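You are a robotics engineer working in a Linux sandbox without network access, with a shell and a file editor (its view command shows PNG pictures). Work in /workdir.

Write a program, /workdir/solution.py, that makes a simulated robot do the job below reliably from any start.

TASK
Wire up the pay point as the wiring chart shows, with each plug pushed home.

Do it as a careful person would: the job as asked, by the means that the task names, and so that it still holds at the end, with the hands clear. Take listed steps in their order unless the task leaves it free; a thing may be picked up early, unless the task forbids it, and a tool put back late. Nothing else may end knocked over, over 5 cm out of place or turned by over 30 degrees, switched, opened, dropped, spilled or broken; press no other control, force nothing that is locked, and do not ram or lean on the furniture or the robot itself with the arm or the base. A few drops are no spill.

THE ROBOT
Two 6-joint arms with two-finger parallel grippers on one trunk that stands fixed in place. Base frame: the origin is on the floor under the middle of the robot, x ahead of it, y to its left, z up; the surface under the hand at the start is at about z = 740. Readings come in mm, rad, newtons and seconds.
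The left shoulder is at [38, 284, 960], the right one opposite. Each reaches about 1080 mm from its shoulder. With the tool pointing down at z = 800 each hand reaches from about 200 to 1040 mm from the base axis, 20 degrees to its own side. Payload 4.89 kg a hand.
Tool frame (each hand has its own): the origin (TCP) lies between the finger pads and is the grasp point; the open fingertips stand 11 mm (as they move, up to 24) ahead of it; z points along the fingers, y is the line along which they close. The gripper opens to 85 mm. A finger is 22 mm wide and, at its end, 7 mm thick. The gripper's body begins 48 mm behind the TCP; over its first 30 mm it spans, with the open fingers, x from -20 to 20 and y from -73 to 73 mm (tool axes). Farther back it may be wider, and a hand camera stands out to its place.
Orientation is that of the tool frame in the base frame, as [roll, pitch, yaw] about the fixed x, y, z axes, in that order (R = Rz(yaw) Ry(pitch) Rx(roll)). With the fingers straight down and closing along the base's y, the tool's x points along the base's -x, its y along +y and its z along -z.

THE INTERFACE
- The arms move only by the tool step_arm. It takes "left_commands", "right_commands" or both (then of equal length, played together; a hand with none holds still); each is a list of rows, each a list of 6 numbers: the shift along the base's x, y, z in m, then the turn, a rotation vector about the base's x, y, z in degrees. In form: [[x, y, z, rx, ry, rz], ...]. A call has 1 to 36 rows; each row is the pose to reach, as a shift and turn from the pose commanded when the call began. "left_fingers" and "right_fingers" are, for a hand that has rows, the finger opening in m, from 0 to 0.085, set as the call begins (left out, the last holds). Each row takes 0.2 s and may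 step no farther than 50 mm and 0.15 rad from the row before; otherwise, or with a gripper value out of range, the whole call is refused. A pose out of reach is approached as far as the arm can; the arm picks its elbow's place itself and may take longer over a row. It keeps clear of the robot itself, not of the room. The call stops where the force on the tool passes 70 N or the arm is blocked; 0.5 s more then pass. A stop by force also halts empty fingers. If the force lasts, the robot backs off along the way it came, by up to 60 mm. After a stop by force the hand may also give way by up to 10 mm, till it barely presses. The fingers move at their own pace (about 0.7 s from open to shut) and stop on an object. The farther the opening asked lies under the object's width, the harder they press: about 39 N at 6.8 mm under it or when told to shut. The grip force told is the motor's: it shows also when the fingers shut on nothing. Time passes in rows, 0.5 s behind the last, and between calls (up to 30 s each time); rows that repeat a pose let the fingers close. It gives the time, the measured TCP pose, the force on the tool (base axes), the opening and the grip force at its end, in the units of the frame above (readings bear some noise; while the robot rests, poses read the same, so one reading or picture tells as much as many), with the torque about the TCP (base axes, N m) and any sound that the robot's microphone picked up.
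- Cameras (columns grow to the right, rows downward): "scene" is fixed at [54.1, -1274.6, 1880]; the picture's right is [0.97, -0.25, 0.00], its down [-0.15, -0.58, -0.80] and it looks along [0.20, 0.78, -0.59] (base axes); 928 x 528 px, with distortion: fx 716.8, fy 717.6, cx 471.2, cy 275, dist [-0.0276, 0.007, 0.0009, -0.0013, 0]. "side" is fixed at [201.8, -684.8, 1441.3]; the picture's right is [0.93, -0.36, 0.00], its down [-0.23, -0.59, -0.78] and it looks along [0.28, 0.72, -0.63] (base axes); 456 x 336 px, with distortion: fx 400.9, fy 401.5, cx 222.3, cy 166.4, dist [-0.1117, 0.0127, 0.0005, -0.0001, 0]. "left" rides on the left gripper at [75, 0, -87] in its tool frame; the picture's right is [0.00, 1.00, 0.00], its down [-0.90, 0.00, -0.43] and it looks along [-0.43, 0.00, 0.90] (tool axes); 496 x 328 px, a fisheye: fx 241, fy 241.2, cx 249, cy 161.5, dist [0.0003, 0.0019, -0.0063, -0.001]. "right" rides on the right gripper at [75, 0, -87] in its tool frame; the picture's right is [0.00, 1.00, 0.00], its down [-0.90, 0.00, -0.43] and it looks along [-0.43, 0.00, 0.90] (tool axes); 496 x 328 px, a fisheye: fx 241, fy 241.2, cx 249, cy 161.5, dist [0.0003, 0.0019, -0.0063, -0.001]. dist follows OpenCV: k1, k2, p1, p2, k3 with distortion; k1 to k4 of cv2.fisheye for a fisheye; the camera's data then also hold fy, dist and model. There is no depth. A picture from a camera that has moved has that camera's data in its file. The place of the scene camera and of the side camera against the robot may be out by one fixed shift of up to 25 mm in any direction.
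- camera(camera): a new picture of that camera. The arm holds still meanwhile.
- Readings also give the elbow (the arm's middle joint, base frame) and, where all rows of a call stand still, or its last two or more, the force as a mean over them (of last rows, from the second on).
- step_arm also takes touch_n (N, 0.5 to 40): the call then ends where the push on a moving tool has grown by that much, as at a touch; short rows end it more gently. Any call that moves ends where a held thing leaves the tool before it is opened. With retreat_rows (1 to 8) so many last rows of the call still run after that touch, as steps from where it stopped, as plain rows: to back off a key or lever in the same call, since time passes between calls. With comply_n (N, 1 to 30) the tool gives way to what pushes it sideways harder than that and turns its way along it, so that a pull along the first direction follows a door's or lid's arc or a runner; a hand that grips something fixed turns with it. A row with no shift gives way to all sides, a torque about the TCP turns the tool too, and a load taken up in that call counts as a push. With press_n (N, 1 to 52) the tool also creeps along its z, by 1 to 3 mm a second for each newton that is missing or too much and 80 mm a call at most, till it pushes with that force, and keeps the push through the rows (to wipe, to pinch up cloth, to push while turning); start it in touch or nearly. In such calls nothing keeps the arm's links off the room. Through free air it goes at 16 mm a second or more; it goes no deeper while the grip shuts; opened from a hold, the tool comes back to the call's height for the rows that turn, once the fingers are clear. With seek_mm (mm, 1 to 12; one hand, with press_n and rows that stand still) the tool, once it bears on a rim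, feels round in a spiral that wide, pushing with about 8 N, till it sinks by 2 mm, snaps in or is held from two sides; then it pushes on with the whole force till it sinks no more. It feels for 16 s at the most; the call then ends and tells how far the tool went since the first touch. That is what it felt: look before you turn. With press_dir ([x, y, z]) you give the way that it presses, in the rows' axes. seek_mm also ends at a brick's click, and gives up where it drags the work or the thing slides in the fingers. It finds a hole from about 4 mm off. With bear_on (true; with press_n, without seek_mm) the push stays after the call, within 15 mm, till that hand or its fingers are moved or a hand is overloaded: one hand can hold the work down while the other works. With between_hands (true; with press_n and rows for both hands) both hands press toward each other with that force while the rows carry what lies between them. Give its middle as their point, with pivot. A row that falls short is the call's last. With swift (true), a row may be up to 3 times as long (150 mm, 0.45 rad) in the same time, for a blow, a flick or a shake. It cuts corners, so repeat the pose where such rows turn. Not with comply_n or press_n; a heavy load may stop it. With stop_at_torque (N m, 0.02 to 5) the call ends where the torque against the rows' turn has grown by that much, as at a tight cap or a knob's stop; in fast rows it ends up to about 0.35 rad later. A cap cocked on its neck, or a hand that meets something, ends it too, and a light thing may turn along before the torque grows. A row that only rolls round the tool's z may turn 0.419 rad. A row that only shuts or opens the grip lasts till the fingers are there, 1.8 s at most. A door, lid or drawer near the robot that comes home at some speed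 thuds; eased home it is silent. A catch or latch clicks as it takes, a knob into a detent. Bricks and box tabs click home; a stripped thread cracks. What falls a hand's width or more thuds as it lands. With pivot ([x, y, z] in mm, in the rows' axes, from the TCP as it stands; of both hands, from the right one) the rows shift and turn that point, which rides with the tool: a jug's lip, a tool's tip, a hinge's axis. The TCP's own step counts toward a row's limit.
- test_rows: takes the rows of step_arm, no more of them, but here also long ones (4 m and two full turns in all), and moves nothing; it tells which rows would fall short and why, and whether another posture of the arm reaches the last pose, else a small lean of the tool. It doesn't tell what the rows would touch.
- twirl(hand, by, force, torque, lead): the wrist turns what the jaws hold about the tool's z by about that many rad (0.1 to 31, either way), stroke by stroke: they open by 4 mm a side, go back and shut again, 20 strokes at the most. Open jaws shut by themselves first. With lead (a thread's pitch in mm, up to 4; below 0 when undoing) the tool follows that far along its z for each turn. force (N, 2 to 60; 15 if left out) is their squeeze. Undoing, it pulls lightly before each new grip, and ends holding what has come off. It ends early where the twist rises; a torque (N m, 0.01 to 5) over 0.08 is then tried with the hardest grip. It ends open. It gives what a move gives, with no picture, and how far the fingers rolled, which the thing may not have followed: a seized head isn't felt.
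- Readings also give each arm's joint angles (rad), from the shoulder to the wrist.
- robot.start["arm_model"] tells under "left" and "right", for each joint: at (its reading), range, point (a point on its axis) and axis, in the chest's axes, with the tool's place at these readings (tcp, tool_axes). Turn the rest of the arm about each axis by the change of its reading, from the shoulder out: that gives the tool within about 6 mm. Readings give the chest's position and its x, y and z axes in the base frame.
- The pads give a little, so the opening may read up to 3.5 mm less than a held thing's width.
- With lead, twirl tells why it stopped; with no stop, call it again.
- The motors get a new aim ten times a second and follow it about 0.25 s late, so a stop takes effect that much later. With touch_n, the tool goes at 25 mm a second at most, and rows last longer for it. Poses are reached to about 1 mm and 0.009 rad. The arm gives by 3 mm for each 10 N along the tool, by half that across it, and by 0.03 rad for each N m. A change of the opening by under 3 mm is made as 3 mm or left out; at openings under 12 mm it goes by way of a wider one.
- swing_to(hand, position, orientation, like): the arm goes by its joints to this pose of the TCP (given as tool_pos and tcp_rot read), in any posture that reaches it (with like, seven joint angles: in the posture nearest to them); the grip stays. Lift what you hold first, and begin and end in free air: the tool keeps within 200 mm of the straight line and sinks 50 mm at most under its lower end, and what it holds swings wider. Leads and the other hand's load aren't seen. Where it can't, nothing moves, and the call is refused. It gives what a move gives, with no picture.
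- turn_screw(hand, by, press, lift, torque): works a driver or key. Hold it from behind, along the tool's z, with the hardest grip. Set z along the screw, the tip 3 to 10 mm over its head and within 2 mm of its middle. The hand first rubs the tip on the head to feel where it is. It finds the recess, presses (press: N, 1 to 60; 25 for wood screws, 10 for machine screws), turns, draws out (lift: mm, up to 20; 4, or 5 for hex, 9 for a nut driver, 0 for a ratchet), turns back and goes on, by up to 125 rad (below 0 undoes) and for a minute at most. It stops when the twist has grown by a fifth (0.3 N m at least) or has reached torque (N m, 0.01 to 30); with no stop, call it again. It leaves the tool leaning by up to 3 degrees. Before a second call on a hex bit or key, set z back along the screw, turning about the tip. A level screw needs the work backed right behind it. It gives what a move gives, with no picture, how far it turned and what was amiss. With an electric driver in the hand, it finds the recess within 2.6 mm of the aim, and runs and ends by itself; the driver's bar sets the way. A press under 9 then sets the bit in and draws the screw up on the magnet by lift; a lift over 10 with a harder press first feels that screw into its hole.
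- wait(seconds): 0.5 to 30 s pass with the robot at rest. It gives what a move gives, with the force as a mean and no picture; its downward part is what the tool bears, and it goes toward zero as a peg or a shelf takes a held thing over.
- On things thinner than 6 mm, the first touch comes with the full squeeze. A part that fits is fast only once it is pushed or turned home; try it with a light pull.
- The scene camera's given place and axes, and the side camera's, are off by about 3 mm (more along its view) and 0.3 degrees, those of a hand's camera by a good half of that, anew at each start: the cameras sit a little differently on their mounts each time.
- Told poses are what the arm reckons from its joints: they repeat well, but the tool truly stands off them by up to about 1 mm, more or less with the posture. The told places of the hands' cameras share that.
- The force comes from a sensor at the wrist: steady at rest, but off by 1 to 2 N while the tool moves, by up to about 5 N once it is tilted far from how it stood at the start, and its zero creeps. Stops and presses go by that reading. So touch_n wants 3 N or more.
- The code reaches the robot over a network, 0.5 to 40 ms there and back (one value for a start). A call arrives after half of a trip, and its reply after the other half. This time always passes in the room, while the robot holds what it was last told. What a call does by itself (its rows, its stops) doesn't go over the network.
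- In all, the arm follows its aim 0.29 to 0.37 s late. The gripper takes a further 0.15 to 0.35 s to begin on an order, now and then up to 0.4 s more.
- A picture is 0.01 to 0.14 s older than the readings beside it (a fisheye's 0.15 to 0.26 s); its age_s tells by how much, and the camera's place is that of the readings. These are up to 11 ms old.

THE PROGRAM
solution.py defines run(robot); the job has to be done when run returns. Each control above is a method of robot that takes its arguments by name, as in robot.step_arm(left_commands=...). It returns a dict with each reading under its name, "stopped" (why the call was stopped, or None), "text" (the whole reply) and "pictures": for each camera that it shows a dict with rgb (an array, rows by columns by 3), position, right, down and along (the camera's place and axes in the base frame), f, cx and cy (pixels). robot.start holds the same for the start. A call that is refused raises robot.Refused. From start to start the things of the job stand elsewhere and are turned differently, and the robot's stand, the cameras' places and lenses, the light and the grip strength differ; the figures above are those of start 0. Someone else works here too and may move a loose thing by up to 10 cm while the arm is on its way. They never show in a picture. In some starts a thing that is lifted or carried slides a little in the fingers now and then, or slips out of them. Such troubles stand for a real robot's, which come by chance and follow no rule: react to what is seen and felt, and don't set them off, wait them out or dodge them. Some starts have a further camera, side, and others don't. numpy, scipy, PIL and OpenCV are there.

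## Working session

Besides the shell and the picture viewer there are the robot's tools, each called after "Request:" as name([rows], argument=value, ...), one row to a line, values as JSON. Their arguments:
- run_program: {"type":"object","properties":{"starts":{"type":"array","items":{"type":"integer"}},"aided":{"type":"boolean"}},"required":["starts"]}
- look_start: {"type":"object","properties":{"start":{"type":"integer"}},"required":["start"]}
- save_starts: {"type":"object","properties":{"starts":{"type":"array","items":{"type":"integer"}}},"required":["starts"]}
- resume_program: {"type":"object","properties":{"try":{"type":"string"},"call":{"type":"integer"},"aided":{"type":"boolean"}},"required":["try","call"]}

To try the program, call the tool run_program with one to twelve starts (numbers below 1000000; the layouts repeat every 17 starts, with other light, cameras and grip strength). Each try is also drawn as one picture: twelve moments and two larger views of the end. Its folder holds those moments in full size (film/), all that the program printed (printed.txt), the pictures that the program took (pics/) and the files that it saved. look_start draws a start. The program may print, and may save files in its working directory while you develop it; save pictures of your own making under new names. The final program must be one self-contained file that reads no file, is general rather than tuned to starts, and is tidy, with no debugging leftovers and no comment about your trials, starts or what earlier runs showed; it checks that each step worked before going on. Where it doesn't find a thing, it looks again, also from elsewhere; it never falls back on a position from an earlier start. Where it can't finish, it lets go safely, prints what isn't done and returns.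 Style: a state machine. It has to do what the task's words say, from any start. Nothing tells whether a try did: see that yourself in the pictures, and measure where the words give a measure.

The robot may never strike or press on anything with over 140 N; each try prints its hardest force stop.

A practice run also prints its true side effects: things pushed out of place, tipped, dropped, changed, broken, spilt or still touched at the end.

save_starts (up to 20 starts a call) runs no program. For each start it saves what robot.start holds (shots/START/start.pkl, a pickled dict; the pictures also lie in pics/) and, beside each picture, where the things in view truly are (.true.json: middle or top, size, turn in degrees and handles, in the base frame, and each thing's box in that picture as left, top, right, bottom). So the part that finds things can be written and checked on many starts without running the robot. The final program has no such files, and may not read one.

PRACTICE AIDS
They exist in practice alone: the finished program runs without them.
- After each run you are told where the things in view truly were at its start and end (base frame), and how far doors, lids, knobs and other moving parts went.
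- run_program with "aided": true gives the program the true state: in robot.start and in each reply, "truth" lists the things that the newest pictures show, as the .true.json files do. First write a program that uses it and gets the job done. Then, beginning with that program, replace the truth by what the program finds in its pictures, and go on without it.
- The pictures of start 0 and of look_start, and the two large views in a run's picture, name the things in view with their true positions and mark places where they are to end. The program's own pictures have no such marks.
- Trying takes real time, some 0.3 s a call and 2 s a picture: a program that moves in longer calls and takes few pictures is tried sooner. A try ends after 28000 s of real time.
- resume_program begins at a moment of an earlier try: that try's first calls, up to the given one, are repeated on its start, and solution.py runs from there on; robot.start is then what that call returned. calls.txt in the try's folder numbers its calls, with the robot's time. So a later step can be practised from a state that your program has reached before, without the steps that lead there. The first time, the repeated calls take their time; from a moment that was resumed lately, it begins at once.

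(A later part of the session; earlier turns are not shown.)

```bash
cd /workdir; cat src/p6.py; cat src/dev.py
```

```text
# ---------------------------------------------------------------- the job

MOST_ROUNDS = 60


class Job:
    """A state machine: each state does one step, checks it and returns the next state."""

    def __init__(self, robot):
        self.rig = Rig(robot)
        self.station = None
        self.overview, self.close_views, self.others = [], [], []
        self.hand = self.plug = self.socket = self.grip = None
        self.taken_at = None    # the hand's pose when it shut; None while it holds nothing
        self.rounds = 0
        self.dismissed = []     # plugs that proved false or out of reach as things lie now
        self.mishaps = []       # grips that did not work
        self.laid_at = []

    def run(self):
        state = self.survey
        while state:
            try:
                state = state()
            except Trouble as trouble:
                print("Setback:", trouble)
                self.rounds += 1
                state = self.recover if self.station and self.rounds < MOST_ROUNDS else self.give_up

    # ------------------------------------------------------------ getting about

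    def look_both(self, x, ys, height, tilt):
        self.spread([Pose(np.array([x, y, TABLE + height]), 0, tilt) for y in ys])
        return [hand.view() for hand in self.rig.hands]

    def look_over_table(self, before, asides, height):
        places = [self.station.place(before, aside, height) for aside in asides]
        self.spread([Pose(place, self.station.front.heading) for place in places])
        return [TableView(hand.view(), self.station.front) for hand in self.rig.hands]

    def spread(self, poses):
        """Sends both hands to their poses, first one that stands in the other's way."""
        routes = {}
        for hand, pose in zip(self.rig.hands, poses):
            height = min(pose.height, TRAVEL)
            routes[hand] = [hand.pose.at_height(height), pose] if hand.pose.height < height else [pose]
        for hand, other in zip(self.rig.hands, reversed(poses)):
            if hand.side * (hand.pose.tip[1] - other.tip[1]) < 220:
                hand.go(*routes[hand], opening=None if hand.pose.height < LOOK else FULLY_OPEN)
                routes[hand] = routes[hand][-1:]
        self.rig.move(routes, dict.fromkeys(routes, FULLY_OPEN))
        if any(np.linalg.norm(hand.pose.tip - route[-1].tip) > 8 for hand, route in routes.items()):
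            raise Trouble("a hand did not get where it was sent")

    def route_to(self, pose, opening=FULLY_OPEN):
        return self.station.free_route(self.hand.pose, pose, opening)

    def parked(self, hand):
        y = np.clip(self.station.middle[1] + hand.side * 390, -400, 400)
        return Pose(np.array([370, y, TABLE + 340]))

    def hands_near(self, *places):
        return sorted(self.rig.hands, key=lambda hand: -hand.side * sum(place[1] for place in places))

    def work_with(self, hand):
        """Parks the other hand."""
        self.hand = next(other for other in self.rig.hands if other is not hand)
        parked = self.parked(self.hand)
        if np.linalg.norm(self.hand.pose.tip - parked.tip) > 10:
            self.hand.go(*self.route_to(parked))
        self.hand = hand

    # ------------------------------------------------------------ choosing

    def candidates(self, finder, least):
        """For each lead that is not done, the plugs that the finder sees with at least this score."""
        leads = []
        for colour in filter(self.station.empty, COLOURS):
            plugs = [plug for plug in finder(self.overview, self.station, colour)
                     if plug.score >= least and not any(
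                         other.colour == colour and np.linalg.norm(other.centre - plug.centre) < 15
                         for other in self.dismissed)]
            if plugs:
                leads.append(plugs[:len(self.station.empty(colour))])
        return leads

    def lead_cost(self, plugs):
        """A begun lead comes first, then one that no loose lead covers, then one near the devices."""
        station, colour = self.station, plugs[0].colour
        loose = list(filter(station.empty, COLOURS))
        covered = any(is_covered(self.overview, plug, loose) for plug in plugs)
        nearest = min(station.front.distance(plug.centre) for plug in plugs)
        return 3 * covered - 2 * len(station.filled(colour)) + nearest / 200 - plugs[-1].score

    def plug_cost(self, plug):
        """A free plug comes first, then the one nearer to the devices or to the table's edge."""
        before = self.station.front.distance(plug.centre)
        return (2 * is_covered(self.overview, plug, COLOURS) - 2 * min(plug.score, 1.0)
                - abs(before - self.station.depth / 2) / 50)

    def socket_for(self, plug, plugs):
        """Of a lead's two plugs, the one on the left as they lie goes to the socket on the left."""
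        empty = self.station.empty(plug.colour)
        mates = [other for other in plugs if other is not plug]
        if mates:
            return empty[int((mates[0].centre - plug.centre) @ bearing(plug.heading + 90) > 0)]
        return min(empty, key=lambda socket: np.linalg.norm(socket.place - plug.centre))

    def before_socket(self, pose):
        seat = self.station.seat_pose(self.socket, self.plug, pose)
        return seat.shifted(-(self.plug.shape.nose + 22) * self.station.front.inward)

    def reachable(self, grips):
        """The first of the grips that the hand can take and, if it is a ready one, carry on with."""
        refused = []
        for grip in grips:
            pose = grip.pose
            if any(np.linalg.norm(pose.tip - other.tip) < 20
                   and np.linalg.norm(pose.angles - other.angles) < 5 for other in refused):
                continue
            turned = replace(pose, heading=pose.heading - 360 * np.sign(pose.heading))
            for start in [pose] + [turned] * bool(abs(pose.heading) > 150):
                route = self.route_to(start.drawn_back(HOVER), grip.opening) + [start]
                if grip.ready:
                    route += self.station.carry_route(start, self.before_socket(start))
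                if self.hand.reaches(route):
                    return replace(grip, pose=start)
            refused.append(pose)
            if len(refused) == 60:
                break
        return None

    def lift_off(self):
        """The poses that draw the held plug out from under a cord, where there is room for that."""
        start = self.hand.pose
        route = [start.shifted(3 * Z), start.shifted(3 * Z + self.grip.back_out)]
        if (start.height < 15 and self.grip.back_out.any()
                and self.station.way_is_clear(route, self.hand.opening) and self.hand.reaches(route)):
            return route
        return [start]

    # ------------------------------------------------------------ states

    def survey(self):
        """Finds the devices and their sockets, and reads the chart."""
        for x in (345, 420, 300):
            tops = self.look_both(x, (170, -170), 280, 0)
            front = find_front(tops)
            if front:
                break
        else:
            raise Trouble("the pay point was not found")
        face = front.point[0]
        self.spread([Pose(np.array([face - 20, y, TABLE + 275]), 0, 58) for y in (130, -130)])
        charts, fronts = [], []
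        for hand in self.rig.hands:
            picture = hand.picture()
            hand.lens = locate_lens(picture)
            charts.append(hand.view(picture))
        for back, height in ((76, 125), (95, 140), (60, 150)):
            for ys in ((270, -60), (165, -165), (60, -270)):
                fronts += self.look_both(max(face - back, 424), ys, height, 33)
            found = find_sockets(fronts[-6:], front) or find_sockets(fronts, front)
            if found:
                break
        else:
            raise Trouble("the sockets were not all found")
        front, sockets = found
        hub, devices = split_off_hub(sockets)
        wiring = read_chart(charts, fronts, front, hub, devices)
        for ys in ((230, -70), (70, -230), (150, -150)):
            if not wiring:
                charts += self.look_both(face + 20, ys, 320, 48)
                wiring = read_chart(charts, fronts, front, hub, devices)
        if not wiring:
            raise Trouble("the chart could not be read")
        for number, (socket, (colour, device)) in enumerate(zip(hub, wiring), 1):
            socket.colour = device.colour = colour
            socket.on_hub = True
            socket.name, device.name = f"hub socket {number}", f"the {colour} lead's device"
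        depth = table_depth([TableView(top, front) for top in tops], front)
        self.station = Station(front, sockets, depth)
        return self.find

    def find(self):
        """Looks over the table and picks the next plug and its socket."""
        station = self.station
        if "pop" in self.rig.heard or not station.empty():
            return self.inspect
        self.rounds += 1
        if self.rounds > MOST_ROUNDS:
            return self.give_up
        shift, self.overview = -station.middle[1] / 2, []
        for before, asides, height in ((165, (170, -170), 280), (170, (270, -60), 180),
                                       (170, (60, -270), 180), (50, (170, -170), 220)):
            self.overview += self.look_over_table(before, np.add(asides, shift), height)
            leads = self.candidates(loose_plugs, 0.85)
            if leads:
                break
        leads = leads or self.candidates(hidden_plugs, 0) or self.candidates(loose_plugs, 0)
        if not leads:
            self.dismissed.clear()
            self.rounds += 5
            raise Trouble("no plug was found that can be taken")
        plugs = min(leads, key=self.lead_cost)
        self.plug = min(plugs, key=self.plug_cost)
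        self.others = [plug for plug in itertools.chain(*leads) if plug is not self.plug]
        self.socket = self.socket_for(self.plug, plugs)
        self.dismissed.append(self.plug)
        return self.examine

    def examine(self):
        """Looks at the plug closely from two sides."""
        station, plug, front = self.station, self.plug, self.station.front
        above = Pose(plug.centre + 25 * front.inward, front.heading).at_height(LOOK)
        above = station.within(above, 40, station.depth - 50)
        for hand in self.hands_near(plug.centre, self.socket.place):
            self.work_with(hand)
            first, second = (above.shifted(aside * hand.side * front.left) for aside in (42, -42))
            if hand.reaches(self.route_to(first) + [second]):
                break
        else:
            return self.find
        hand.go(*self.route_to(first), opening=FULLY_OPEN)
        self.close_views = views = [TableView(hand.view(), front)]
        hand.go(second)
        views.append(TableView(hand.view(), front))
        if plug.score == 0:
            return self.choose
        spotted = [found for view in views
                   for found in spot_plugs(view, plug.colour, plug.shape, plug.centre, 90, 90)]
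        if not spotted:
            return self.find
        plug = max(spotted, key=lambda found: found.score - np.linalg.norm(found.centre - plug.centre) / 50)
        plug = fit_plug(views, fit_plug(views, plug))
        leaning = fit_plug(views, plug, free=True)
        if not leaning.lies_flat:
            leaning = fit_plug(views, leaning, free=True)
        self.plug = plug if leaning.lies_flat or leaning.score < plug.score + 0.02 else leaning
        if self.plug.score < 0.55:
            return self.find
        for socket in station.empty(plug.colour):
            if np.linalg.norm(station.seated_plug(socket).centre - self.plug.centre) < 18:
                self.socket = socket
                return self.unplug
        return self.choose

    def choose(self):
        """Picks a hand and a grip, if possible one with which the plug can go straight in."""
        station, plug = self.station, self.plug
        near_front = plug.score > 0 and station.front.distance(plug.centre) < 45
        if near_front and self.mishaps and station.rake_pose(plug):
            return self.rake
        grips = [grip for grip in grips_for(plug, station, self.close_views)
                 if not any(np.linalg.norm(grip.pose.tip - other.pose.tip) < 8 for other in self.mishaps)
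                 and (grip.on_body or not (near_front and station.rake_pose(plug)))]
        for ready in (True, False):
            some = [grip for grip in grips if grip.ready == ready]
            for hand in sorted(self.rig.hands, key=lambda hand: hand is not self.hand) if some else ():
                self.work_with(hand)
                self.grip = self.reachable(some)
                if self.grip:
                    return self.grasp
        self.mishaps.clear()
        return self.rake if near_front and station.rake_pose(plug) else self.find

    def rake(self):
        """Draws a plug that lies too near the devices for a grip out with the shut fingertips."""
        front, pose = self.station.front, self.station.rake_pose(self.plug)
        self.work_with(self.hands_near(self.plug.centre)[0])
        hand = self.hand
        hand.go(*self.route_to(pose.drawn_back(HOVER), 0), opening=0, step=30)
        hand.move(pose.drawn_back(-6), step=4, settle=0, touch_n=4)
        hand.move(hand.pose.shifted(-26 * front.inward), step=2, press_n=5, press_dir=[0, 0, -1])
        hand.move(hand.pose.drawn_back(HOVER), step=12)
        self.mishaps.clear()
        self.dismissed.clear()
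        return self.find

    def grasp(self):
        """Feels down to the table on both sides of the plug or its cord, and shuts the fingers."""
        hand, grip, plug = self.hand, self.grip, self.plug
        self.dismissed.pop()
        hand.go(*self.route_to(grip.pose.drawn_back(HOVER), grip.opening), opening=grip.opening, step=30)
        if grip.on_body:
            seen = fit_plug([TableView(hand.view(), self.station.front)], plug)
            if seen.score < 0.4 or np.linalg.norm(seen.centre - plug.centre) > 5:
                raise Trouble(f"the {plug.colour} plug is no longer where it was seen")
        self.mishaps.append(grip)
        if hand.move(grip.pose.drawn_back(7), step=5, touch_n=5):
            hand.touch(grip.pose.shifted(-7 * Z))
        if hand.pose.height > grip.pose.height + (2.5 if grip.ready or not grip.on_body else 4):
            raise Trouble(f"a finger met something beside the {plug.colour} plug")
        if grip.on_body and abs(grip.pose.roll) > 6:
            hand.grip(plug.shape.width + 3.5)
            hand.touch(hand.pose.shifted(-7 * Z))
        elif grip.on_body:
            hand.move(hand.pose.shifted(1.5 * Z))
        hand.grip(0)
        turned_over = plug.shape.flat and grip.on_body and abs(hand.opening - plug.shape.height) < 1.8
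        if not (turned_over or grip.fits(hand.opening, plug.shape)):
            raise Trouble(f"the fingers shut to {hand.opening:.0f} mm at the {plug.colour} plug")
        self.taken_at = hand.pose
        self.mishaps.clear()
        self.dismissed.clear()
        return self.carry if grip.ready and not turned_over else self.lay_down

    def carry(self):
        """Brings the plug before its socket."""
        hand, route = self.hand, self.lift_off()
        route += self.station.carry_route(route[-1], self.before_socket(self.taken_at))
        arrived = hand.move(*route, step=20, touch_n=10)
        if not self.grip.fits(hand.opening, self.plug.shape):
            raise Trouble(f"the {self.plug.colour} plug slipped in the fingers")
        if not arrived:
            raise Trouble(f"the {self.plug.colour} lead was held back on its way")
        return self.insert

    def insert(self):
        """Pushes the plug in until it snaps, feeling for the socket if it doesn't go at once."""
        hand, socket, front = self.hand, self.socket, self.station.front
        seat = self.station.seat_pose(socket, self.plug, self.taken_at)
        point = socket.place + socket.shape.nose * front.inward - seat.tcp
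        for _, place, _ in spot_sockets(hand.view(), front, socket.place, 8, 8, [socket.shape])[:1]:
            seat = seat.shifted(front.left * ((place - socket.place) @ front.left))
        heard, way = self.rig.heard, front.inward
        heard.discard("snap")
        hand.move(seat.shifted(-(socket.shape.nose + 6) * way), step=5, touch_n=5)
        hand.touch(seat.shifted(12 * way))
        touched = hand.pose
        hand.push(seat, way, 30)
        if "snap" not in heard and (hand.pose.tip - touched.tip) @ way < 2:
            hand.feel_round(way, point)
            hand.push(hand.pose, way, 30)
        if "snap" not in heard:
            hand.wiggle(way, 25)
        if "snap" not in heard:
            hand.push(hand.pose, way, 40)
        if "snap" not in heard:
            hand.move(hand.pose.shifted(-35 * way), step=4)
            raise Trouble(f"the {socket.colour} plug did not go into {socket.name}")
        socket.filled = True
        return self.release

    def release(self):
        """Lets go and draws the hand back."""
        hand = self.hand
        self.taken_at = None
        hand.grip(hand.opening + 10)
        hand.move(hand.pose.drawn_back(55), step=12)
        return self.find

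    def lay_down(self):
        """Lays the held plug on a bare spot, from where it can be taken anew."""
        hand, station, plug = self.hand, self.station, self.plug
        start, route = hand.pose, self.lift_off()
        reach = (plug.centre - self.taken_at.tip) @ frame(self.taken_at.heading)
        plug = replace(plug, centre=start.tip + frame(start.heading) @ reach)
        self.laid_at.append(plug.centre)
        place = free_place(self.overview, station, plug, self.others, self.laid_at[-4:])
        self.laid_at.append(place)
        facing = wrap(plug.heading + start.heading - self.taken_at.heading)
        heading = start.heading + np.clip(facing, -100, 100) - facing
        on_edge = plug.shape.flat and abs(hand.opening - plug.shape.height) < 1.8
        for heading, roll in itertools.product((heading, start.heading), (45, -45) * on_edge + (0,)):
            end = Pose(place - frame(heading) @ reach, heading, start.tilt, roll).at_height(25)
            onward = station.carry_route(route[-1], end)
            if station.room(end.at_height(5), FLAT.width + 10) > 3 and hand.reaches(route + onward):
                hand.move(*route, *onward, step=20, touch_n=10)
                break
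        if hand.opening > 1 and station.way_is_clear([hand.pose, hand.pose.at_height(3)], hand.opening):
            hand.move(hand.pose.at_height(-8), step=4, settle=0, touch_n=4)
            hand.move(hand.pose.shifted(1.5 * Z))
        return self.release

    def recover(self):
        """After a setback: lays down what is held, or lets go, and begins the round anew."""
        if self.taken_at and self.hand.opening > 1:
            return self.lay_down
        self.taken_at = None
        for hand in self.rig.hands:
            if hand.pose.height < LOOK - 5:
                hand.grip(max(hand.opening, min(hand.opening + 8, 25)))
                hand.move(hand.pose.drawn_back(HOVER), step=12)
        return self.find

    def inspect(self):
        """Looks down on the plugs in their sockets to see that each is still home."""
        station, front = self.station, self.station.front
        self.rig.heard.discard("pop")
        views = [view for asides in ((250, -70), (70, -250))
                 for view in self.look_over_table(-45, asides, 200)]
        for socket in station.filled():
            seated = station.seated_plug(socket)
            view = min(views, key=lambda view: np.linalg.norm(view.origin - socket.place))
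            seen = fit_plug([view], seated)
            if not socket.redone and (seen.score < 0.5 or (seated.centre - seen.centre) @ front.inward > 5):
                self.socket, socket.redone = socket, True
                self.rig.heard.add("pop")
                return self.unplug
        return self.find if station.empty() else self.finish

    def unplug(self):
        """Draws out a plug that is not home, if it is still at its socket, to put it in anew."""
        station, socket = self.station, self.socket
        socket.filled = False
        self.plug = plug = station.seated_plug(socket)
        pose = Pose(plug.along(-8) - 7 * Z, station.front.heading, GRIP_TILT)
        self.grip = grip = Grip(pose, plug.shape.width + 14, True, False, 0 * Z, 0.0)
        self.work_with(self.hands_near(socket.place)[0])
        hand = self.hand
        hand.go(*self.route_to(pose.drawn_back(HOVER), grip.opening), opening=grip.opening, step=30)
        hand.move(pose, step=5, touch_n=4)
        hand.grip(0)
        if not grip.fits(hand.opening, plug.shape):
            return self.release
        self.taken_at = hand.pose
        hand.move(hand.pose.shifted(-35 * station.front.inward), step=3)
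        self.dismissed.clear()
        return self.lay_down

    def finish(self):
        self.spread([self.parked(hand) for hand in self.rig.hands])
        print("All leads are plugged in as the chart shows.")

    def give_up(self):
        """Lets go, takes the hands away and tells what is left to do."""
        try:
            if self.taken_at and self.hand.opening > 1:
                self.lay_down()
                self.release()
            if self.station:
                self.spread([self.parked(hand) for hand in self.rig.hands])
        except Trouble as trouble:
            print("Setback:", trouble)
        missing = [socket.name for socket in self.station.empty()] if self.station else ["any socket"]
        print("Not done: no plug in", ", ".join(missing))


def run(robot):
    Job(robot).run()


# ======== development wrapper
import pickle as _pk, time as _t, builtins as _b, traceback as _tb
_log=open('log.txt','w'); _shots=[]; _T0=_t.time()
np.set_printoptions(suppress=True,linewidth=200,precision=1)
def L(*a): _b.print(*a,file=_log,flush=True)
def S(*a): L('>>',*a)
def I(v): return '('+','.join('%d'%round(float(x)) for x in v)+')'
def F(v): return '('+','.join('%.1f'%float(x) for x in v)+')'
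def print(*a): S('PRINT',*a); _b.print(*a)
class _Spy:
    def __init__(s,r): s.r=r; s.start=r.start; s.Refused=r.Refused; s.last=r.start; s.n=0; s.state=''; s.job=None; s.truth=[]; s.tests=0; s.stage=[]
    def camera(s,camera):
        o=s.r.camera(camera=camera); s.n+=1; p=dict(o['pictures'][camera]); j=s.job
        p.update(cam=camera,tag=s.state,n=s.n,truth=o.get('truth'),read={k:v for k,v in s.last.items() if k not in('pictures','text','truth')},lens=[h.lens for h in j.rig.hands if h.name==camera][0],
                 colour=j.plug and j.plug.colour, plug=j.plug and (j.plug.centre,j.plug.heading,j.plug.pitch,j.plug.roll), front=j.station and (j.station.front.point,j.station.front.heading,j.station.depth),
                 socks=j.station and [(k.place,k.colour,k.filled,k.on_hub) for k in j.station.sockets], taken=j.taken_at and (j.taken_at.tip,*j.taken_at.angles))
        _shots.append(p); s.truth=o.get('truth') or []; L('   #%d pic[%d]'%(s.n,len(_shots)-1),camera); return o
    def test_rows(s,**k):
        o=s.r.test_rows(**k); s.n+=1
        if 'fall short' in o['text']: s.tests+=1; L('   test:',o['text'][:200].replace('\n',' / '))
        return o
    def step_arm(s,**k):
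        t=_t.time(); o=s.r.step_arm(**k); s.n+=1; s.last=o; j=s.job; s.truth=o.get('truth') or s.truth
        hs=[h for h in('left','right') if h+'_commands' in k]; h=hs[0]
        txt=' / '.join(l[:90] for l in o['text'].split('\n') if l and not l.startswith(('t:','left_','right_','chest','left joints','right joints')))
        R=Rotation.from_euler('xyz',o[h+'_tcp_rot']).as_matrix(); tip=np.array(o[h+'_tool_pos'])+FINGERTIP*R[:,2]; e=Rotation.from_matrix(R*[-1,1,-1]).as_euler('ZXY',degrees=True)[[0,2,1]]*[1,-1,1]
        tr=[]
        if j.plug and o.get('truth') and len(hs)==1:
            tr=[(t['centre'],t['yaw'],t['tilt']) for t in o['truth'] if t['name']==j.plug.colour+' plug' and np.linalg.norm(t['centre']-tip)<(30 if j.grip and j.grip.on_body else 150)]
        L('   #%d t%.0f r%.1f'%(s.n,o['t'],_t.time()-t),'both' if len(hs)>1 else h[0],len(k[h+'_commands']),tip,e,'F',np.array(o[h+'_force']).round(),'w',o[h+'_gripper_width'],*tr,txt)
        heard=[l for l in o['text'].split('\n') if l.startswith('heard')]
        if s.state=='insert': s.stage.append('%s%s'%(k.get('touch_n') or ('seek' if 'seek_mm' in k else 'WIGGLE' if 'press_n' in k else '-'),'*' if heard else ''))
        if heard and (s.state!='insert' or heard!=['heard: snap']): S('HEARD',s.state,'#%d'%s.n,heard)
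        if o['stopped'] and 'touch_n' not in k and 'seek_mm' not in k: S('STOP',s.state,'#%d'%s.n,txt[:150])
        return o
def _true(colour,near):
    T=[t for t in _spy.truth if t['name']==colour+' plug']
    return min(T,key=lambda t:np.linalg.norm(t['centre']-near)) if T else None
def _err(p):
    mid=p.along((p.shape.nose-BOOT)/2); t=_true(p.colour,mid)
    if not t: return ''
    return 'err'+F((mid-t['centre'])@frame(p.heading))+' %.0f pitch%d'%((p.heading-t['yaw'])%180-90,t['tilt']-90)
_fit=fit_plug
def fit_plug(views,plug,free=False):
    p=_fit(views,plug,free); L('   fit',len(views),free,p.colour,p.centre,np.array([p.heading,p.pitch,p.roll]),'%.2f'%p.score,_err(p))
    if _spy.state=='inspect': _spy.stage.append('%s%.1f/%.2f'%(p.colour[0],(p.centre-plug.centre)[0],p.score))
    return p
def run(robot):
    global _spy
    _spy=_Spy(robot); job=Job(_spy); _spy.job=job
    def report(name,nxt,n0):
        p,g,h=job.plug,job.grip,job.hand
        if name=='survey' and job.station: S('station',F(job.station.middle),'%.2f'%job.station.front.heading,job.station.depth)
        if name=='find' and nxt=='examine': S('\n#%d t%.0f'%(n0,_spy.last['t']),p.colour,I([*p.centre[:2],p.heading]),'%.1f'%p.score,'->hub' if job.socket.on_hub else '->dev','views%d'%len(job.overview) if len(job.overview)>2 else '')
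        if name=='examine': S('%.2f'%p.score,'' if p.lies_flat else 'RAISED'+F([p.centre[2]-TABLE,p.pitch]),_err(p) if nxt=='choose' else 'DISMISS')
        if name=='choose': S(*([h.name[0].upper(),'ready' if g.ready else 'BODY' if g.on_body else 'PINCH','d%d'%np.linalg.norm((p.along(p.shape.length/2)-g.pose.tip)[:2]),'o%d'%g.opening,I(g.pose.angles),'c%.1f'%g.cost,'back' if g.back_out.any() else ''] if nxt=='grasp' else ['NOGRIP']),'tests%d'%_spy.tests if _spy.tests else '')
        if name=='grasp': S('w%.1f'%h.opening,'z%.1f'%h.pose.height)
        if name=='carry' and nxt=='insert':
            t=_true(p.colour,h.pose.tip)
            if t:
                seat=job.station.seat_pose(job.socket,p,job.taken_at); want=job.station.seated_plug(job.socket).along((p.shape.nose-BOOT)/2)+h.pose.tip-seat.tip
                S('inhand'+F(t['centre']-want),'%d,%d'%(t['yaw']%180-90,t['tilt']-90))
        if name in('insert','inspect'): S(name[:3],' '.join(_spy.stage[2*(name=='insert'):]))
        if name=='insert' and _true(p.colour,h.pose.tip): t=_true(p.colour,h.pose.tip); S('z%d,%d'%(t['centre'][2]-782,t['tilt']-90))
        if name in('unplug','rake'): S(name.upper(),job.socket.name,'w%.1f'%h.opening)
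        if name=='lay_down': S('LAY',I(job.laid_at[-2][:2]),I(job.laid_at[-1][:2]),'at',I([*h.pose.tip[:2],h.pose.height,*h.pose.angles]),'w%.1f'%h.opening)
    def wrapst(name):
        f=getattr(job,name)
        def g():
            _spy.state=name; _spy.tests=0; _spy.stage=[]; n0=_spy.n; L('==',name,'t%.0f real%.0f'%(_spy.last['t'],_t.time()-_T0)); o=None
            try: o=f(); return o
            finally:
                try: report(name,getattr(o,'state',''),n0)
                except Exception: L('report failed',_tb.format_exc()[-200:])
        g.state=name; setattr(job,name,g)
    for n in 'survey find examine rake choose grasp carry insert release lay_down recover inspect unplug finish give_up'.split(): wrapst(n)
    try: job.run()
    except Exception: S(_tb.format_exc()); _b.print(_tb.format_exc()[-600:])
    finally:
        _pk.dump(_shots,open('shots.pkl','wb')); S('\nEND t%.0f real%.0f'%(_spy.last['t'],_t.time()-_T0))
```

```bash
cd /workdir; cat sm.py lg.sh ov.py; ls runs | tail -20; python sm.py 014 | sed -n '/start12/,/END/p' | cut -c1-260 | head -80
```

```text
import sys,glob,re
for d in sorted(glob.glob('/workdir/runs/%s*'%sys.argv[1])):
    try: t=open(d+'/log.txt').read()
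    except: print(d,'no log'); continue
    out=''.join((' ' if not m.startswith('\n') else '')+m for m in re.findall(r'^>> (\n?.*(?:\n  (?:File|  [a-z]).*|\n\w+Error.*)*)',t,re.M))
    out=re.sub(' +',' ',out)
    if len(sys.argv)>2:
        out='\n'.join(l for l in out.split('\n') if re.search(r'[A-Z]{3}|seek|Error',l))
    print('##',d.split('/')[-1],out)
#!/bin/bash
# compact log
sed -e 's/stopped in row \([0-9]*\) ([a-z]* hand): the force on the tool changed[^/]*/TOUCH\1 /' -e '/pic\[/d' -e 's/  */ /g' -e 's/\[ /[/g' -e 's/\.0\b//g' -e 's/\. / /g' runs/$1*/log.txt | cut -c1-${2:-200}
# overview maps of a run: python ov.py run [first last]
from dv import *
import sys
SH=shots(sys.argv[1]); ov=[s for s in SH if s['tag']=='find']
lo,hi=(int(sys.argv[2]),int(sys.argv[3])) if len(sys.argv)>2 else (0,9999)
ims=[]
for a,b in zip(ov[::2],ov[1::2]):
    if not lo<=a['n']<=hi: continue
    f=a['front'][0]; mid=np.mean([k[0] for k in a['socks'] if k[3]],0)
    P=grid([f[0]+10,mid[1]+400,TABLE+4],-Y*1.9,-X*1.9,420,180)
    A,B=mk(a,a['lens']),mk(b,b['lens'])
    im=np.where((P[...,1]>(A.origin[1]+B.origin[1])/2)[...,None],A.sample(P),B.sample(P))[...,::-1].copy()
    cv2.putText(im,'#%d'%a['n'],(4,172),0,.5,(0,255,255),1); ims.append(im)
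mont(ims[:15],'v/ov.png',3)
009_start5
009_start6
009_start7
009_start8
009_start9
010_start15
010_start16
011_start2
012_start2
013_start0
013_start1
013_start2
014_start0
014_start12
014_start15
014_start2
014_start3
014_start5
014_start6
014_start7
## 014_start12  station (499.0,50.0,782.0) 0.04 308.0
#16 t18 blue (397,-64,120) 1.3 ->dev 0.90 err(-0.5,-0.1,0.0) -0 pitch0 R ready d16 o33 (116,12,0) c0.8 w16.8 z1.7 inhand(1.6,-0.4,-0.0) 1,0 ins 30* z0,1
#41 t61 blue (356,-83,110) 1.3 ->hub 0.90 err(-0.3,0.4,0.0) -0 pitch0 L ready d16 o33 (116,12,0) c0.8 w16.8 z1.9 inhand(0.7,-0.3,0.4) 1,0 ins 30* z0,0
#65 t108 white (316,73,-90) 1.3 ->hub 0.87 err(0.0,-0.8,-0.0) -0 pitch0 L ready d22 o28 (-95,12,0) c1.7 back w17.2 z2.3 inhand(-0.3,-0.2,-0.0) 0,0 ins 30* z0,0
#90 t154 white (359,55,-120) 1.2 ->dev 0.88 err(1.4,-0.6,-0.0) 1 pitch0 L PINCH d131 o20 (75,0,0) c3.6 back w3.2 z-0.5 LAY (361,58) (403,28) at (414,144,2,92,0,0) w2.8
#112 t193 white (401,26,-100) 1.4 ->dev 0.88 err(0.7,-0.1,-0.0) -1 pitch0 L ready d16 o33 (-101,12,0) c0.8 w17.2 z2.0 inhand(0.4,-0.5,0.4) 0,7 ins 30 seek 30 WIGGLE 40 - z-5,11 PRINT Setback: the white plug did not go into the white lead's device LAY (458,229)
#145 t277 white (311,181,40) 1.2 ->dev 0.83 RAISED(13.8,8.6) err(-0.6,-0.0,-0.5) 6 pitch12 L BODY d22 o33 (22,0,0) c0.7 back w20.8 z-0.4 PRINT Setback: the fingers shut to 21 mm at the white plug
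#163 t300 white (314,178,30) 1.2 ->dev 0.82 RAISED(14.2,8.9) err(-0.7,-0.3,0.0) 6 pitch12 L BODY d21 o28 (21,12,17) c2.6 back w12.0 z6.0 LAY (312,170) (353,79) at (346,76,12,20,12,45) w12.0
#187 t341 white (353,71,20) 1.1 ->dev 0.63 err(1.0,-1.2,-4.0) -1 pitch0 L PINCH d71 o20 (-5,0,0) c2.2 back w2.4 z-0.3 LAY (350,68) (398,20) at (288,52,0,-5,0,0) w2.4
#209 t369 white (343,77,20) 1.3 ->dev 0.66 err(0.6,-1.0,-4.0) -2 pitch0 L PINCH d71 o11 (2,0,0) c3.1 back w2.4 z-0.3 HEARD lay_down #227 ['heard: pop, pop'] LAY (340,73) (289,137) at (244,53,4,2,1,0) w2.4 ins b-20.0/0.92 UNPLUG hub socket 1 w0.0 ins w31.9/0.00
#267 t454 blue (467,115,0) 1.3 ->hub 0.90 err(0.3,-0.7,0.0) -0 pitch-1 L ready d16 o33 (6,12,0) c0.5 w16.8 z1.6 inhand(-0.1,-0.7,0.5) 0,-1 ins 30* z0,1
#290 t491 white (443,64,20) 1.4 ->hub 0.83 err(-0.7,-0.6,0.0) 0 pitch0 L ready d16 o33 (17,12,0) c0.5 w17.2 z2.0 inhand(1.1,-0.6,-0.2) 0,0 ins 30* z0,0
#313 t531 white (325,82,0) 1.0 ->dev 0.65 RAISED(11.7,3.0) err(0.4,-3.4,1.6) -6 pitch0 L BODY d1 o28 (-4,0,0) c1.8 back w12.0 z0.1 LAY (324,75) (361,5) at (330,74,2,-4,1,0) w12.4
#337 t560 white (319,80,10) 1.2 ->dev 0.65 err(1.5,-2.7,-4.0) -4 pitch0 L BODY d1 o24 (0,0,0) c2.4 back STOP grasp #354 stopped in row 2 (left hand): the held thing left the tool; the commanded pose is now the w12.0 z0.2 HEARD lay_down #357 ['heard: pop'] LAY 
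#369 t596 white (473,65,10) 1.2 ->dev 0.82 err(-2.4,-0.3,-0.0) -1 pitch0 L PINCH d51 o20 (5,0,0) c1.8 w3.2 z-0.7 LAY (475,66) (406,-56) at (368,-62,2,5,0,0) w3.2
#389 t636 white (409,-59,0) 1.4 ->dev 0.84 err(-0.2,-1.0,-0.0) -0 pitch0 L ready d16 o33 (-5,12,0) c0.5 w17.2 z2.0 inhand(0.3,-0.4,0.9) 0,0 ins 30* z0,0
#414 t684 red (259,-17,70) 1.4 ->dev 0.89 err(0.1,-0.4,0.0) 0 pitch0 L ready d15 o30 (72,12,0) c0.7 w13.6 z2.1 inhand(-0.0,-0.3,0.2) 0,2 ins 30* z0,0
#438 t739 red (331,-32,-50) 1.3 ->hub 0.86 err(-0.6,-0.2,0.0) -0 pitch0 R PINCH d42 o11 (-50,0,0) c3.6 w7.6 z1.1 LAY (330,-30) (356,32) at (338,54,3,-51,0,0) w7.6
#458 t776 red (358,29,-40) 1.3 ->hub 0.88 err(-0.4,0.1,0.0) -0 pitch0 L ready d15 o30 (-38,12,0) c0.6 w13.6 z1.9 inhand(0.2,-0.5,0.0) 0,0 ins 30* z0,1
#482 t817 yellow (256,172,70) 1.0 ->hub 0.68 RAISED(19.1,-7.6) err(-1.7,-0.1,12.1) 24 pitch0 NOGRIP 
#492 t826 yellow (247,155,-110) 0.9 ->hub 0.75 err(0.5,0.9,0.0) 7 pitch0 L PINCH d112 o20 (72,0,0) c3.2 back w1.6 z1.7 LAY (255,162) (311,58) at (337,152,6,72,0,0) w1.6
#513 t865 yellow (262,100,-140) 1.3 ->hub 0.88 RAISED(17.4,7.3) err(-1.1,-0.3,-1.6) -1 pitch12 L PINCH d111 o20 (60,0,0) c3.4 back w3.2 z-0.5 LAY (264,104) (277,-23) at (284,73,7,104,0,0) w3.2
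#534 t909 yellow (239,137,-130) 1.2 ->dev 0.82 err(-1.6,0.6,0.0) 1 pitch0 R BODY d1 o30 (47,0,0) c1.6 w13.6 z2.4 LAY (242,140) (344,31) at (343,18,5,80,0,0) w13.6
#557 t952 yellow (346,29,-100) 1.3 ->dev 0.71 err(-4.4,1.0,-3.0) -2 pitch-13 R ready d12 o25 (-103,12,0) c2.2 w25.6 z5.5 PRINT Setback: a finger met something beside the yellow plug
#574 t978 yellow (335,26,-110) 1.4 ->hub 0.79 err(-4.2,0.4,-3.0) -3 pitch-11 L ready d15 o30 (-108,12,0) c0.8 w13.6 z2.0 inhand(2.9,-0.2,2.4) 0,-12 ins 30 WIGGLE 40* z0,0
#601 t1032 yellow (338,61,60) 1.1 ->dev 0.79 err(-1.6,0.2,-3.0) -48 pitch-11 NOGRIP 
#611 t1046 yellow (377,67,10) 0.9 ->dev views4 0.79 err(-4.6,0.5,-3.0) -48 pitch-11 NOGRIP 
#624 t1060 yellow (308,26,-140) 0.9 ->dev views4 0.55 RAISED(6.4,-16.3) err(48.9,32.5,-3.6) -81 pitch-11 NOGRIP 
#637 t1079 yellow (379,92,40) 0.9 ->dev views8 0.51 RAISED(22.4,12.0) DISMISS
#657 t1094 yellow (361,76,40) 0.9 ->dev views4 0.82 err(-1.1,0.0,-3.0) -48 pitch-11 NOGRIP 
#670 t1113 yellow (470,-11,0) 0.8 ->dev views8 0.31 DISMISS
#690 t1134 yellow (195,59,128) 0.0 ->dev views8 0.00 err(89.4,105.4,-8.0) 46 pitch-11 R PINCH d52 o20 (-36,0,0) c1.9 back w3.2 z-0.8 LAY (195,59) (277,-64) at (286,-101,1,-64,0,0) w3.2
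#722 t1173 yellow (337,1,170) 1.3 ->dev 0.65 err(-2.8,2.1,-3.0) 16 pitch-12 NOGRIP 
#731 t1184 yellow (386,-1,10) 1.0 ->dev 0.65 RAISED(15.6,-13.8) err(-19.2,-0.6,5.6) 2 pitch-12 R BODY d22 o30 (-17,0,0) c0.6 back w4.8 z-0.4 PRINT Setback: the fingers shut to 5 mm at the yellow plug
#750 t1211 yellow (383,-1,0) 0.9 ->dev 0.65 RAISED(15.3,-11.1) err(-25.5,1.4,5.3) 6 pitch-12 R BODY d16 o25 (-15,0,6) c0.7 back w5.2 z1.8 PRINT Setback: the fingers shut to 5 mm at the yellow plug
#769 t1236 yellow (376,2,0) 1.0 ->dev 0.61 err(-24.0,1.9,-2.0) 8 pitch-10 R ready d15 o25 (167,12,0) c1.9 back w2.8 z2.1 PRINT Setback: the fingers shut to 3 mm at the yellow plug
#789 t1270 yellow (314,10,170) 1.4 ->dev 0.67 RAISED(12.5,-6.9) err(-9.3,2.8,3.5) 11 pitch-9 NOGRIP 
#800 t1282 yellow (367,4,0) 1.0 ->dev 0.66 RAISED(12.6,-8.2) err(-22.2,2.2,3.6) 8 pitch-9 R BODY d22 o21 (-13,0,0) c1.5 back w6.0 z0.1 PRINT Setback: the fingers shut to 6 mm at the yellow plug
#819 t1308 yellow (365,7,0) 1.1 ->dev 0.65 err(-22.9,2.2,-2.0) 5 pitch-8 R BODY d19 o21 (-13,24,12) c3.6 back w13.2 z6.4 LAY (333,8) (334,-94) at (344,-71,20,-63,24,1) w2.4
#844 t1347 yellow (365,-7,140) 1.2 ->dev 0.85 RAISED(11.9,-19.5) err(-0.8,-0.2,0.9) 15 pitch-18 R BODY d16 o25 (-37,0,0) c0.4 w13.2 z0.0 LAY (367,-6) (323,53) at (323,52,1,-80,0,0) w13.2
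#866 t1387 yellow (322,53,120) 1.3 ->dev 0.89 RAISED(13.9,-18.0) err(-0.9,-0.2,1.9) 8 pitch-24 R BODY d16 o30 (-65,0,0) c0.2 w13.2 z-0.1 LAY (322,49) (293,-92) at (294,-95,1,-80,0,0) w13.2
#889 t1429 yellow (298,-95,100) 1.2 ->dev 0.86 err(-0.4,-0.2,0.0) 0 pitch0 R ready d15 o30 (98,12,0) c0.8 w13.2 z1.8 inhand(0.7,-0.3,-0.2) 2,2 ins 30* z0,0 ins r-0.7/0.87 w-0.5/0.79 b-1.6/0.88 w33.6/0.00 r-1.5/0.86 y-1.5/0.86 b-1.4/0.91 y-0.8/0.87 PRINT All le
END t1485 real2547
```

```bash
cd /workdir; for s in 0 7; do grep -n -i "STOP\|70 N\|force stop" runs/014_start$s/log.txt | cut -c1-260 | grep -v "touch" | head -10; done; ls runs/014_start7
```

```text
42:   #30 t33 r1.2 l 7 [464.4  92.9 746.2] [ 81.2   0.  -21.1] F [-1. -0.  0.] w 28.1 ([466.0, 92.0, 746.0], 172.0, 90) stopped in row 6 (left hand): the force on the tool changed by as much as was asked; the c
44:   #32 t35 r1.9 l 4 [464.3  92.6 747. ] [ 81.2   0.  -21.4] F [-2. -0.  1.] w 20.3 ([465.0, 92.0, 746.0], 171.0, 90) stopped in row 3 (left hand): the force on the tool changed by as much as was asked; the c
45:   #33 t36 r2.4 l 2 [464.5  92.8 746.3] [ 80.9  -0.  -21.1] F [-2.  0. -1.] w 0.0 ([489.0, 95.0, 746.0], -180.0, 90) stopped in row 2 (left hand): the held thing left the tool; the commanded pose is now the 
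46:>> STOP grasp #33 stopped in row 2 (left hand): the held thing left the tool; the commanded pose is now the 
75:   #49 t59 r1.4 r 8 [452.5 -56.6 743.1] [-64.9  -0.3  12. ] F [-1.  0.  0.] w 27.5 ([451.0, -55.0, 746.0], 26.0, 90) stopped in row 7 (right hand): the force on the tool changed by as much as was asked; the 
77:   #51 t62 r1.1 r 4 [452.5 -56.6 742.7] [-64.9  -0.3  11.9] F [-1.  1.  0.] w 20.9 ([451.0, -55.0, 746.0], 26.0, 90) stopped in row 2 (right hand): the force on the tool changed by as much as was asked; the 
82:   #55 t74 r5.1 r 9 [410.2 -16.5 743.8] [-79.7  -0.4   0. ] F [-0.  0.  1.] w 17.3 ([410.0, -15.0, 748.0], 10.0, 90) stopped in row 8 (right hand): the force on the tool changed by as much as was asked; the 
112:   #73 t102 r1.0 l 7 [419.6  99.6 741.1] [-99.5  11.8   0.1] F [ 0. -1.  1.] w 32.8 ([419.0, 99.0, 746.0], 172.0, 90) stopped in row 6 (left hand): the force on the tool changed by as much as was asked; the c
123:   #80 t119 r3.7 l 13 [476.8  21.6 778. ] [-0.  12.  -0.2] F [ 0.  0. -1.] w 17.3 ([477.0, 22.0, 782.0], -90.0, 90) stopped in row 6 (left hand): the force on the tool changed by as much as was asked; the c
124:   #81 t122 r5.8 l 22 [482.5  21.6 778.4] [ 0.  11.3  0.5] F [-2. -0. -1.] w 16.7 ([483.0, 22.0, 782.0], -90.0, 90) heard: snap / stopped in row 12 (left hand): the force on the tool changed by as much as was asked; the 
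42:   #30 t34 r1.2 l 7 [442.9 -19.  745.6] [-126.5   11.9   11.9] F [0. 0. 0.] w 28.4 ([441.0, -20.0, 746.0], 144.0, 90) stopped in row 6 (left hand): the force on the tool changed by as much as was asked; the c
44:   #32 t37 r1.0 l 4 [442.9 -19.  745.2] [-126.5   11.9   11.9] F [-0.  1.  0.] w 20.4 ([441.0, -20.0, 746.0], 144.0, 90) stopped in row 2 (left hand): the force on the tool changed by as much as was asked; the c
54:   #38 t58 r4.0 l 13 [477.3 180.3 781.3] [-0.2 11.9  0. ] F [1. 1. 0.] w 18.0 ([477.0, 180.0, 782.0], -92.0, 90) stopped in row 7 (left hand): the force on the tool changed by as much as was asked; the c
55:   #39 t60 r4.2 l 21 [480.  180.4 781.3] [-0.2 11.6  0.5] F [ 0. -0. -0.] w 17.2 ([479.0, 180.0, 782.0], -91.0, 90) stopped in row 10 (left hand): the force on the tool changed by as much as was asked; the 
57:   #41 t68 r4.5 l 22 [489.8 180.1 780.8] [ 0.1 10.7  0.5] F [-4.  1.  2.] w 16.8 ([483.0, 180.0, 782.0], -90.0, 90) heard: snap / stops so far: 1, the hardest at 72 N / stopped in row 11 (left hand): the force on the tool passed its limit at 72 N (the readi
61:   #42 t70 r1.8 l 2 [489.8 180.1 780.8] [ 0.1 10.9  0.5] F [ 0. -0.  1.] w 26.8 ([483.0, 180.0, 782.0], -90.0, 90) stops so far: 1, the hardest at 72 N
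62:   #43 t72 r1.4 l 7 [480.  179.6 834.5] [ 0.1 10.9  0.5] F [ 0. -0. -0.] w 26.8 stops so far: 1, the hardest at 72 N
64:   #44 t74 r2.0 both 9 [ 335.3  170.3 1019.9] [-0.   0.1 -0.1] F [ 0. -1. -0.] w 84.8 stops so far: 1, the hardest at 72 N
70:   #47 t77 r1.5 r 8 [ 370.6 -390.6 1079.9] [-0.1  0.2 -0.2] F [-0.  0.  0.] w 85.2 stops so far: 1, the hardest at 72 N
71:   #49 t79 r1.4 l 8 [432.6  59.3 824.4] [-0.5 -0.1  0.1] F [ 0. -0. -0.] w 84.8 stops so far: 1, the hardest at 72 N
calls.txt
film
film.png
log.txt
pics
printed.txt
shots.pkl
solution.py
```

```bash
cd /workdir; ./lg.sh 014_start7 330 | grep -B4 -A1 "passed its limit"; echo; ./lg.sh 014_start0 330 | grep -B4 -A1 "passed its limit"
```

```text
 #37 t56 r3.5 l 6 [469.7 179.9 782.5] [-0.2 12.2 -0.1] F [-1 -1 -1.] w 18 ([470, 179, 783], -92, 90) 
 #38 t58 r4 l 13 [477.3 180.3 781.3] [-0.2 11.9 0 ] F [1 1 0.] w 18 ([477, 180, 782], -92, 90) TOUCH7 
 #39 t60 r4.2 l 21 [480 180.4 781.3] [-0.2 11.6 0.5] F [0 -0 -0.] w 17.2 ([479, 180, 782], -91, 90) TOUCH10 
 #40 t65 r5.8 l 19 [480.3 180.5 781.5] [-0.4 10.4 0.8] F [-25 -0 7.] w 17.2 ([480, 180, 783], -91, 89) 
 #41 t68 r4.5 l 22 [489.8 180.1 780.8] [0.1 10.7 0.5] F [-4 1 2.] w 16.8 ([483, 180, 782], -90, 90) heard: snap / stops so far: 1, the hardest at 72 N / stopped in row 11 (left hand): the force on the tool passed its limit at 72 N (the reading
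>> ins 30 WIGGLE 40*
--
 #131 t243 r4 r 2 [380.1 -209.7 739.5] [69.1 -0.2 -0.1] F [0 0 1.] w 3.2 ([377, -169, 746], -22, 90) ([393, -176, 746], -21, 90) stops so far: 1, the hardest at 72 N
>> w3.2 z-0.5
== lay_down t243 real352
 #134 t254 r28 r 19 [324.1 -181.4 765.3] [69.1 -0.2 -0.1] F [0 0 0.] w 3.2 ([377, -170, 746], -23, 90) ([337, -147, 771], -20, 87) stops so far: 1, the hardest at 72 N
 #135 t257 r7 r 9 [324.1 -181.3 739.3] [69.1 -0.2 -0 ] F [0 -0 0.] w 3.2 ([377, -170, 746], -24, 90) ([337, -147, 746], -21, 90) stops so far: 2, the hardest at 96 N / stopped in row 9 (right hand): the force on the tool passed its limit at 96 N (the reading
 #136 t258 r4.3 r 3 [324.2 -181.3 740.9] [69.1 -0.2 -0.1] F [-0 -0 -0.] w 3.2 ([377, -170, 746], -24, 90) ([337, -147, 746], -21, 88) stops so far: 2, the hardest at 96 N

 #426 t640 r2.6 l 2 [453.2 132.3 741.9] [-42.7 11.9 0.2] F [-0 -1 -1.] w 2.9 ([483, 22, 782], -90, 91) ([482, 97, 746], -143, 90) 
>> w2.9 z1.9
== lay_down t640 real1002
 #429 t650 r28.3 l 18 [341.8 149.6 764.8] [-42.7 11.9 0.2] F [-0 -0 -1.] w 2.9 ([377, 123, 753], 147, 71) 
 #430 t652 r4.8 l 9 [342 149.7 741.9] [-42.7 11.8 0.1] F [-0 -1 -0.] w 2.9 ([378, 122, 751], -34, 101) stops so far: 1, the hardest at 70 N / stopped in row 9 (left hand): the force on the tool passed its limit at 70 N (the readings
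 #431 t654 r2.4 l 3 [342.4 149.8 743 ] [-42.7 11.9 0.2] F [-1 -1 -1.] w 2.9 ([379, 122, 750], -34, 98) stops so far: 1, the hardest at 70 N
```

```bash
cd /workdir; ./lg.sh 014_start12 200 | awk '/#12[0-9] /,/#145 /' | head -50; python ov.py 014_start12 60 420
```

```text
 #120 t199 r1.3 l 5 [426.4 -16 824.9] [-0.1 -0.3 -0.2] F [-0 0 0.] w 85.2 ([483, 72, 782], -90, 90) ([404, 31, 746], 170, 90) 
 fit 2 False white [403.4 28.8 746 ] [-100.9 -0 0 ] 0.88 err(0.8,-0.1,-0) -1 pitch0
 fit 2 False white [403.5 28.9 746 ] [-100.9 -0 0 ] 0.88 err(0.7,-0.1,-0) -1 pitch0
 fit 2 True white [404 29.1 745.4] [-99.5 -5.2 6.4] 0.88 err(0.4,0.3,-0.4) 0 pitch0
>> 0.88 err(0.7,-0.1,-0) -1 pitch0
== choose t199 real321
>> L ready d16 o33 (-101,12,0) c0.8 
== grasp t199 real322
 #123 t205 r4 l 19 [406.3 40.1 786.1] [-101.3 12 0.1] F [-1 0 0.] w 33.2 
 fit 1 False white [403.3 28.8 746 ] [-99.7 -0 0 ] 0.80 err(0.8,-0.3,-0) 0 pitch0
 #125 t208 r2 l 10 [403 31.8 749.8] [-100.8 12 -0 ] F [-1 0 0.] w 33.2 ([404, 31, 746], 170, 90) 
 #126 t210 r1.7 l 8 [403.8 30.9 740.7] [-100.8 12 -0 ] F [-0 0 1.] w 33.2 ([404, 31, 746], 170, 90) TOUCH7 
 #127 t211 r0.9 l 3 [404.1 31.5 742 ] [-100.8 12 -0 ] F [-1 0 0.] w 33.2 ([404, 31, 746], 170, 90) 
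 #128 t212 r2 l 2 [404.1 31.5 742 ] [-100.8 12 -0 ] F [-1 0 0.] w 17.2 ([404, 31, 746], 169, 90) 
>> w17.2 z2
== carry t212 real334
 #129 t226 r50.5 l 24 [452.4 229.5 777.6] [0.2 12.3 -0.1] F [-0 1 1.] w 17.2 ([454, 229, 782], -90, 97) 
 #130 t227 r1.3 l 1 [452.4 229.5 777.7] [0.2 12.3 -0.1] F [-0 1 1.] w 17.2 ([454, 229, 782], -90, 97) 
>> inhand(0.4,-0.5,0.4) 0,7
== insert t227 real386
 #132 t229 r5 l 6 [468.8 230.3 778.8] [0.2 11.8 -0.1] F [-0 0 1.] w 16.8 ([470, 230, 782], -90, 97) 
 #133 t230 r4 l 13 [475.5 230.1 778.4] [0.2 11.8 -0.1] F [-0 0 1.] w 16.8 ([477, 230, 782], -90, 97) TOUCH6 
 #134 t232 r5.3 l 21 [475.9 229.7 778.5] [-0.3 12.5 0.1] F [-1 0 1.] w 17.2 ([477, 230, 782], -90, 98) TOUCH8 
 #135 t243 r26.6 l 5 [477.5 229.5 774.9] [0.3 12.8 0.8] F [0 1 1.] w 16.8 ([478, 229, 779], -90, 98) the left tool went since the first touch: [1.6, -0.8, -3.5] / stopped in row 5 (left hand): it sank
 #136 t245 r4.9 l 21 [480 229.9 774.3] [0.3 13.5 0.6] F [3 0 -2.] w 16.8 ([480, 230, 778], -90, 100) TOUCH9 
 #137 t250 r6.9 l 20 [480 229.9 774.6] [0.3 12.8 0.9] F [-25 4 3.] w 16.8 ([480, 230, 779], -90, 99) 
 #138 t254 r8.1 l 22 [489.2 230.2 773.4] [-0 11.2 1 ] F [-4 1 4.] w 16.8 ([481, 230, 778], -90, 101) TOUCH16 
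 #139 t256 r8.7 l 11 [455.4 229.5 772.4] [-0 11.5 0.9] F [1 1 0.] w 16.8 ([447, 229, 777], -90, 101) 
>> ins 30 seek 30 WIGGLE 40 -
>> z-5,11
>> PRINT Setback: the white plug did not go into the white lead's device
== recover t256 real456
== lay_down t256 real456
 #141 t268 r35.4 l 19 [314.5 151.5 765.3] [0.1 11.5 -0.1] F [0 1 2.] w 16.8 ([306, 151, 770], -90, 101) 
 #142 t270 r8.3 l 9 [314.8 152 743.9] [0.1 11.4 -0.1] F [1 2 3.] w 16.8 ([306, 152, 748], -90, 100) TOUCH8 
 #143 t271 r4.7 l 3 [314.9 151.8 745.3] [0.1 11.4 -0.1] F [1 1 2.] w 16.8 ([306, 152, 750], -90, 100) 
>> LAY (458,229) (317,151) at (315,152,5,0,11,0) w16.8
== release t271 real505
 #144 t273 r7.2 l 2 [314.9 151.7 745.3] [0.1 11.4 -0.1] F [1 1 1.] w 26.8 ([307, 155, 752], -89, 96) 
 #145 t275 r6.6 l 7 [303.4 151.9 799.1] [0.1 11.4 -0.1] F [1 1 0.] w 26.8 
```

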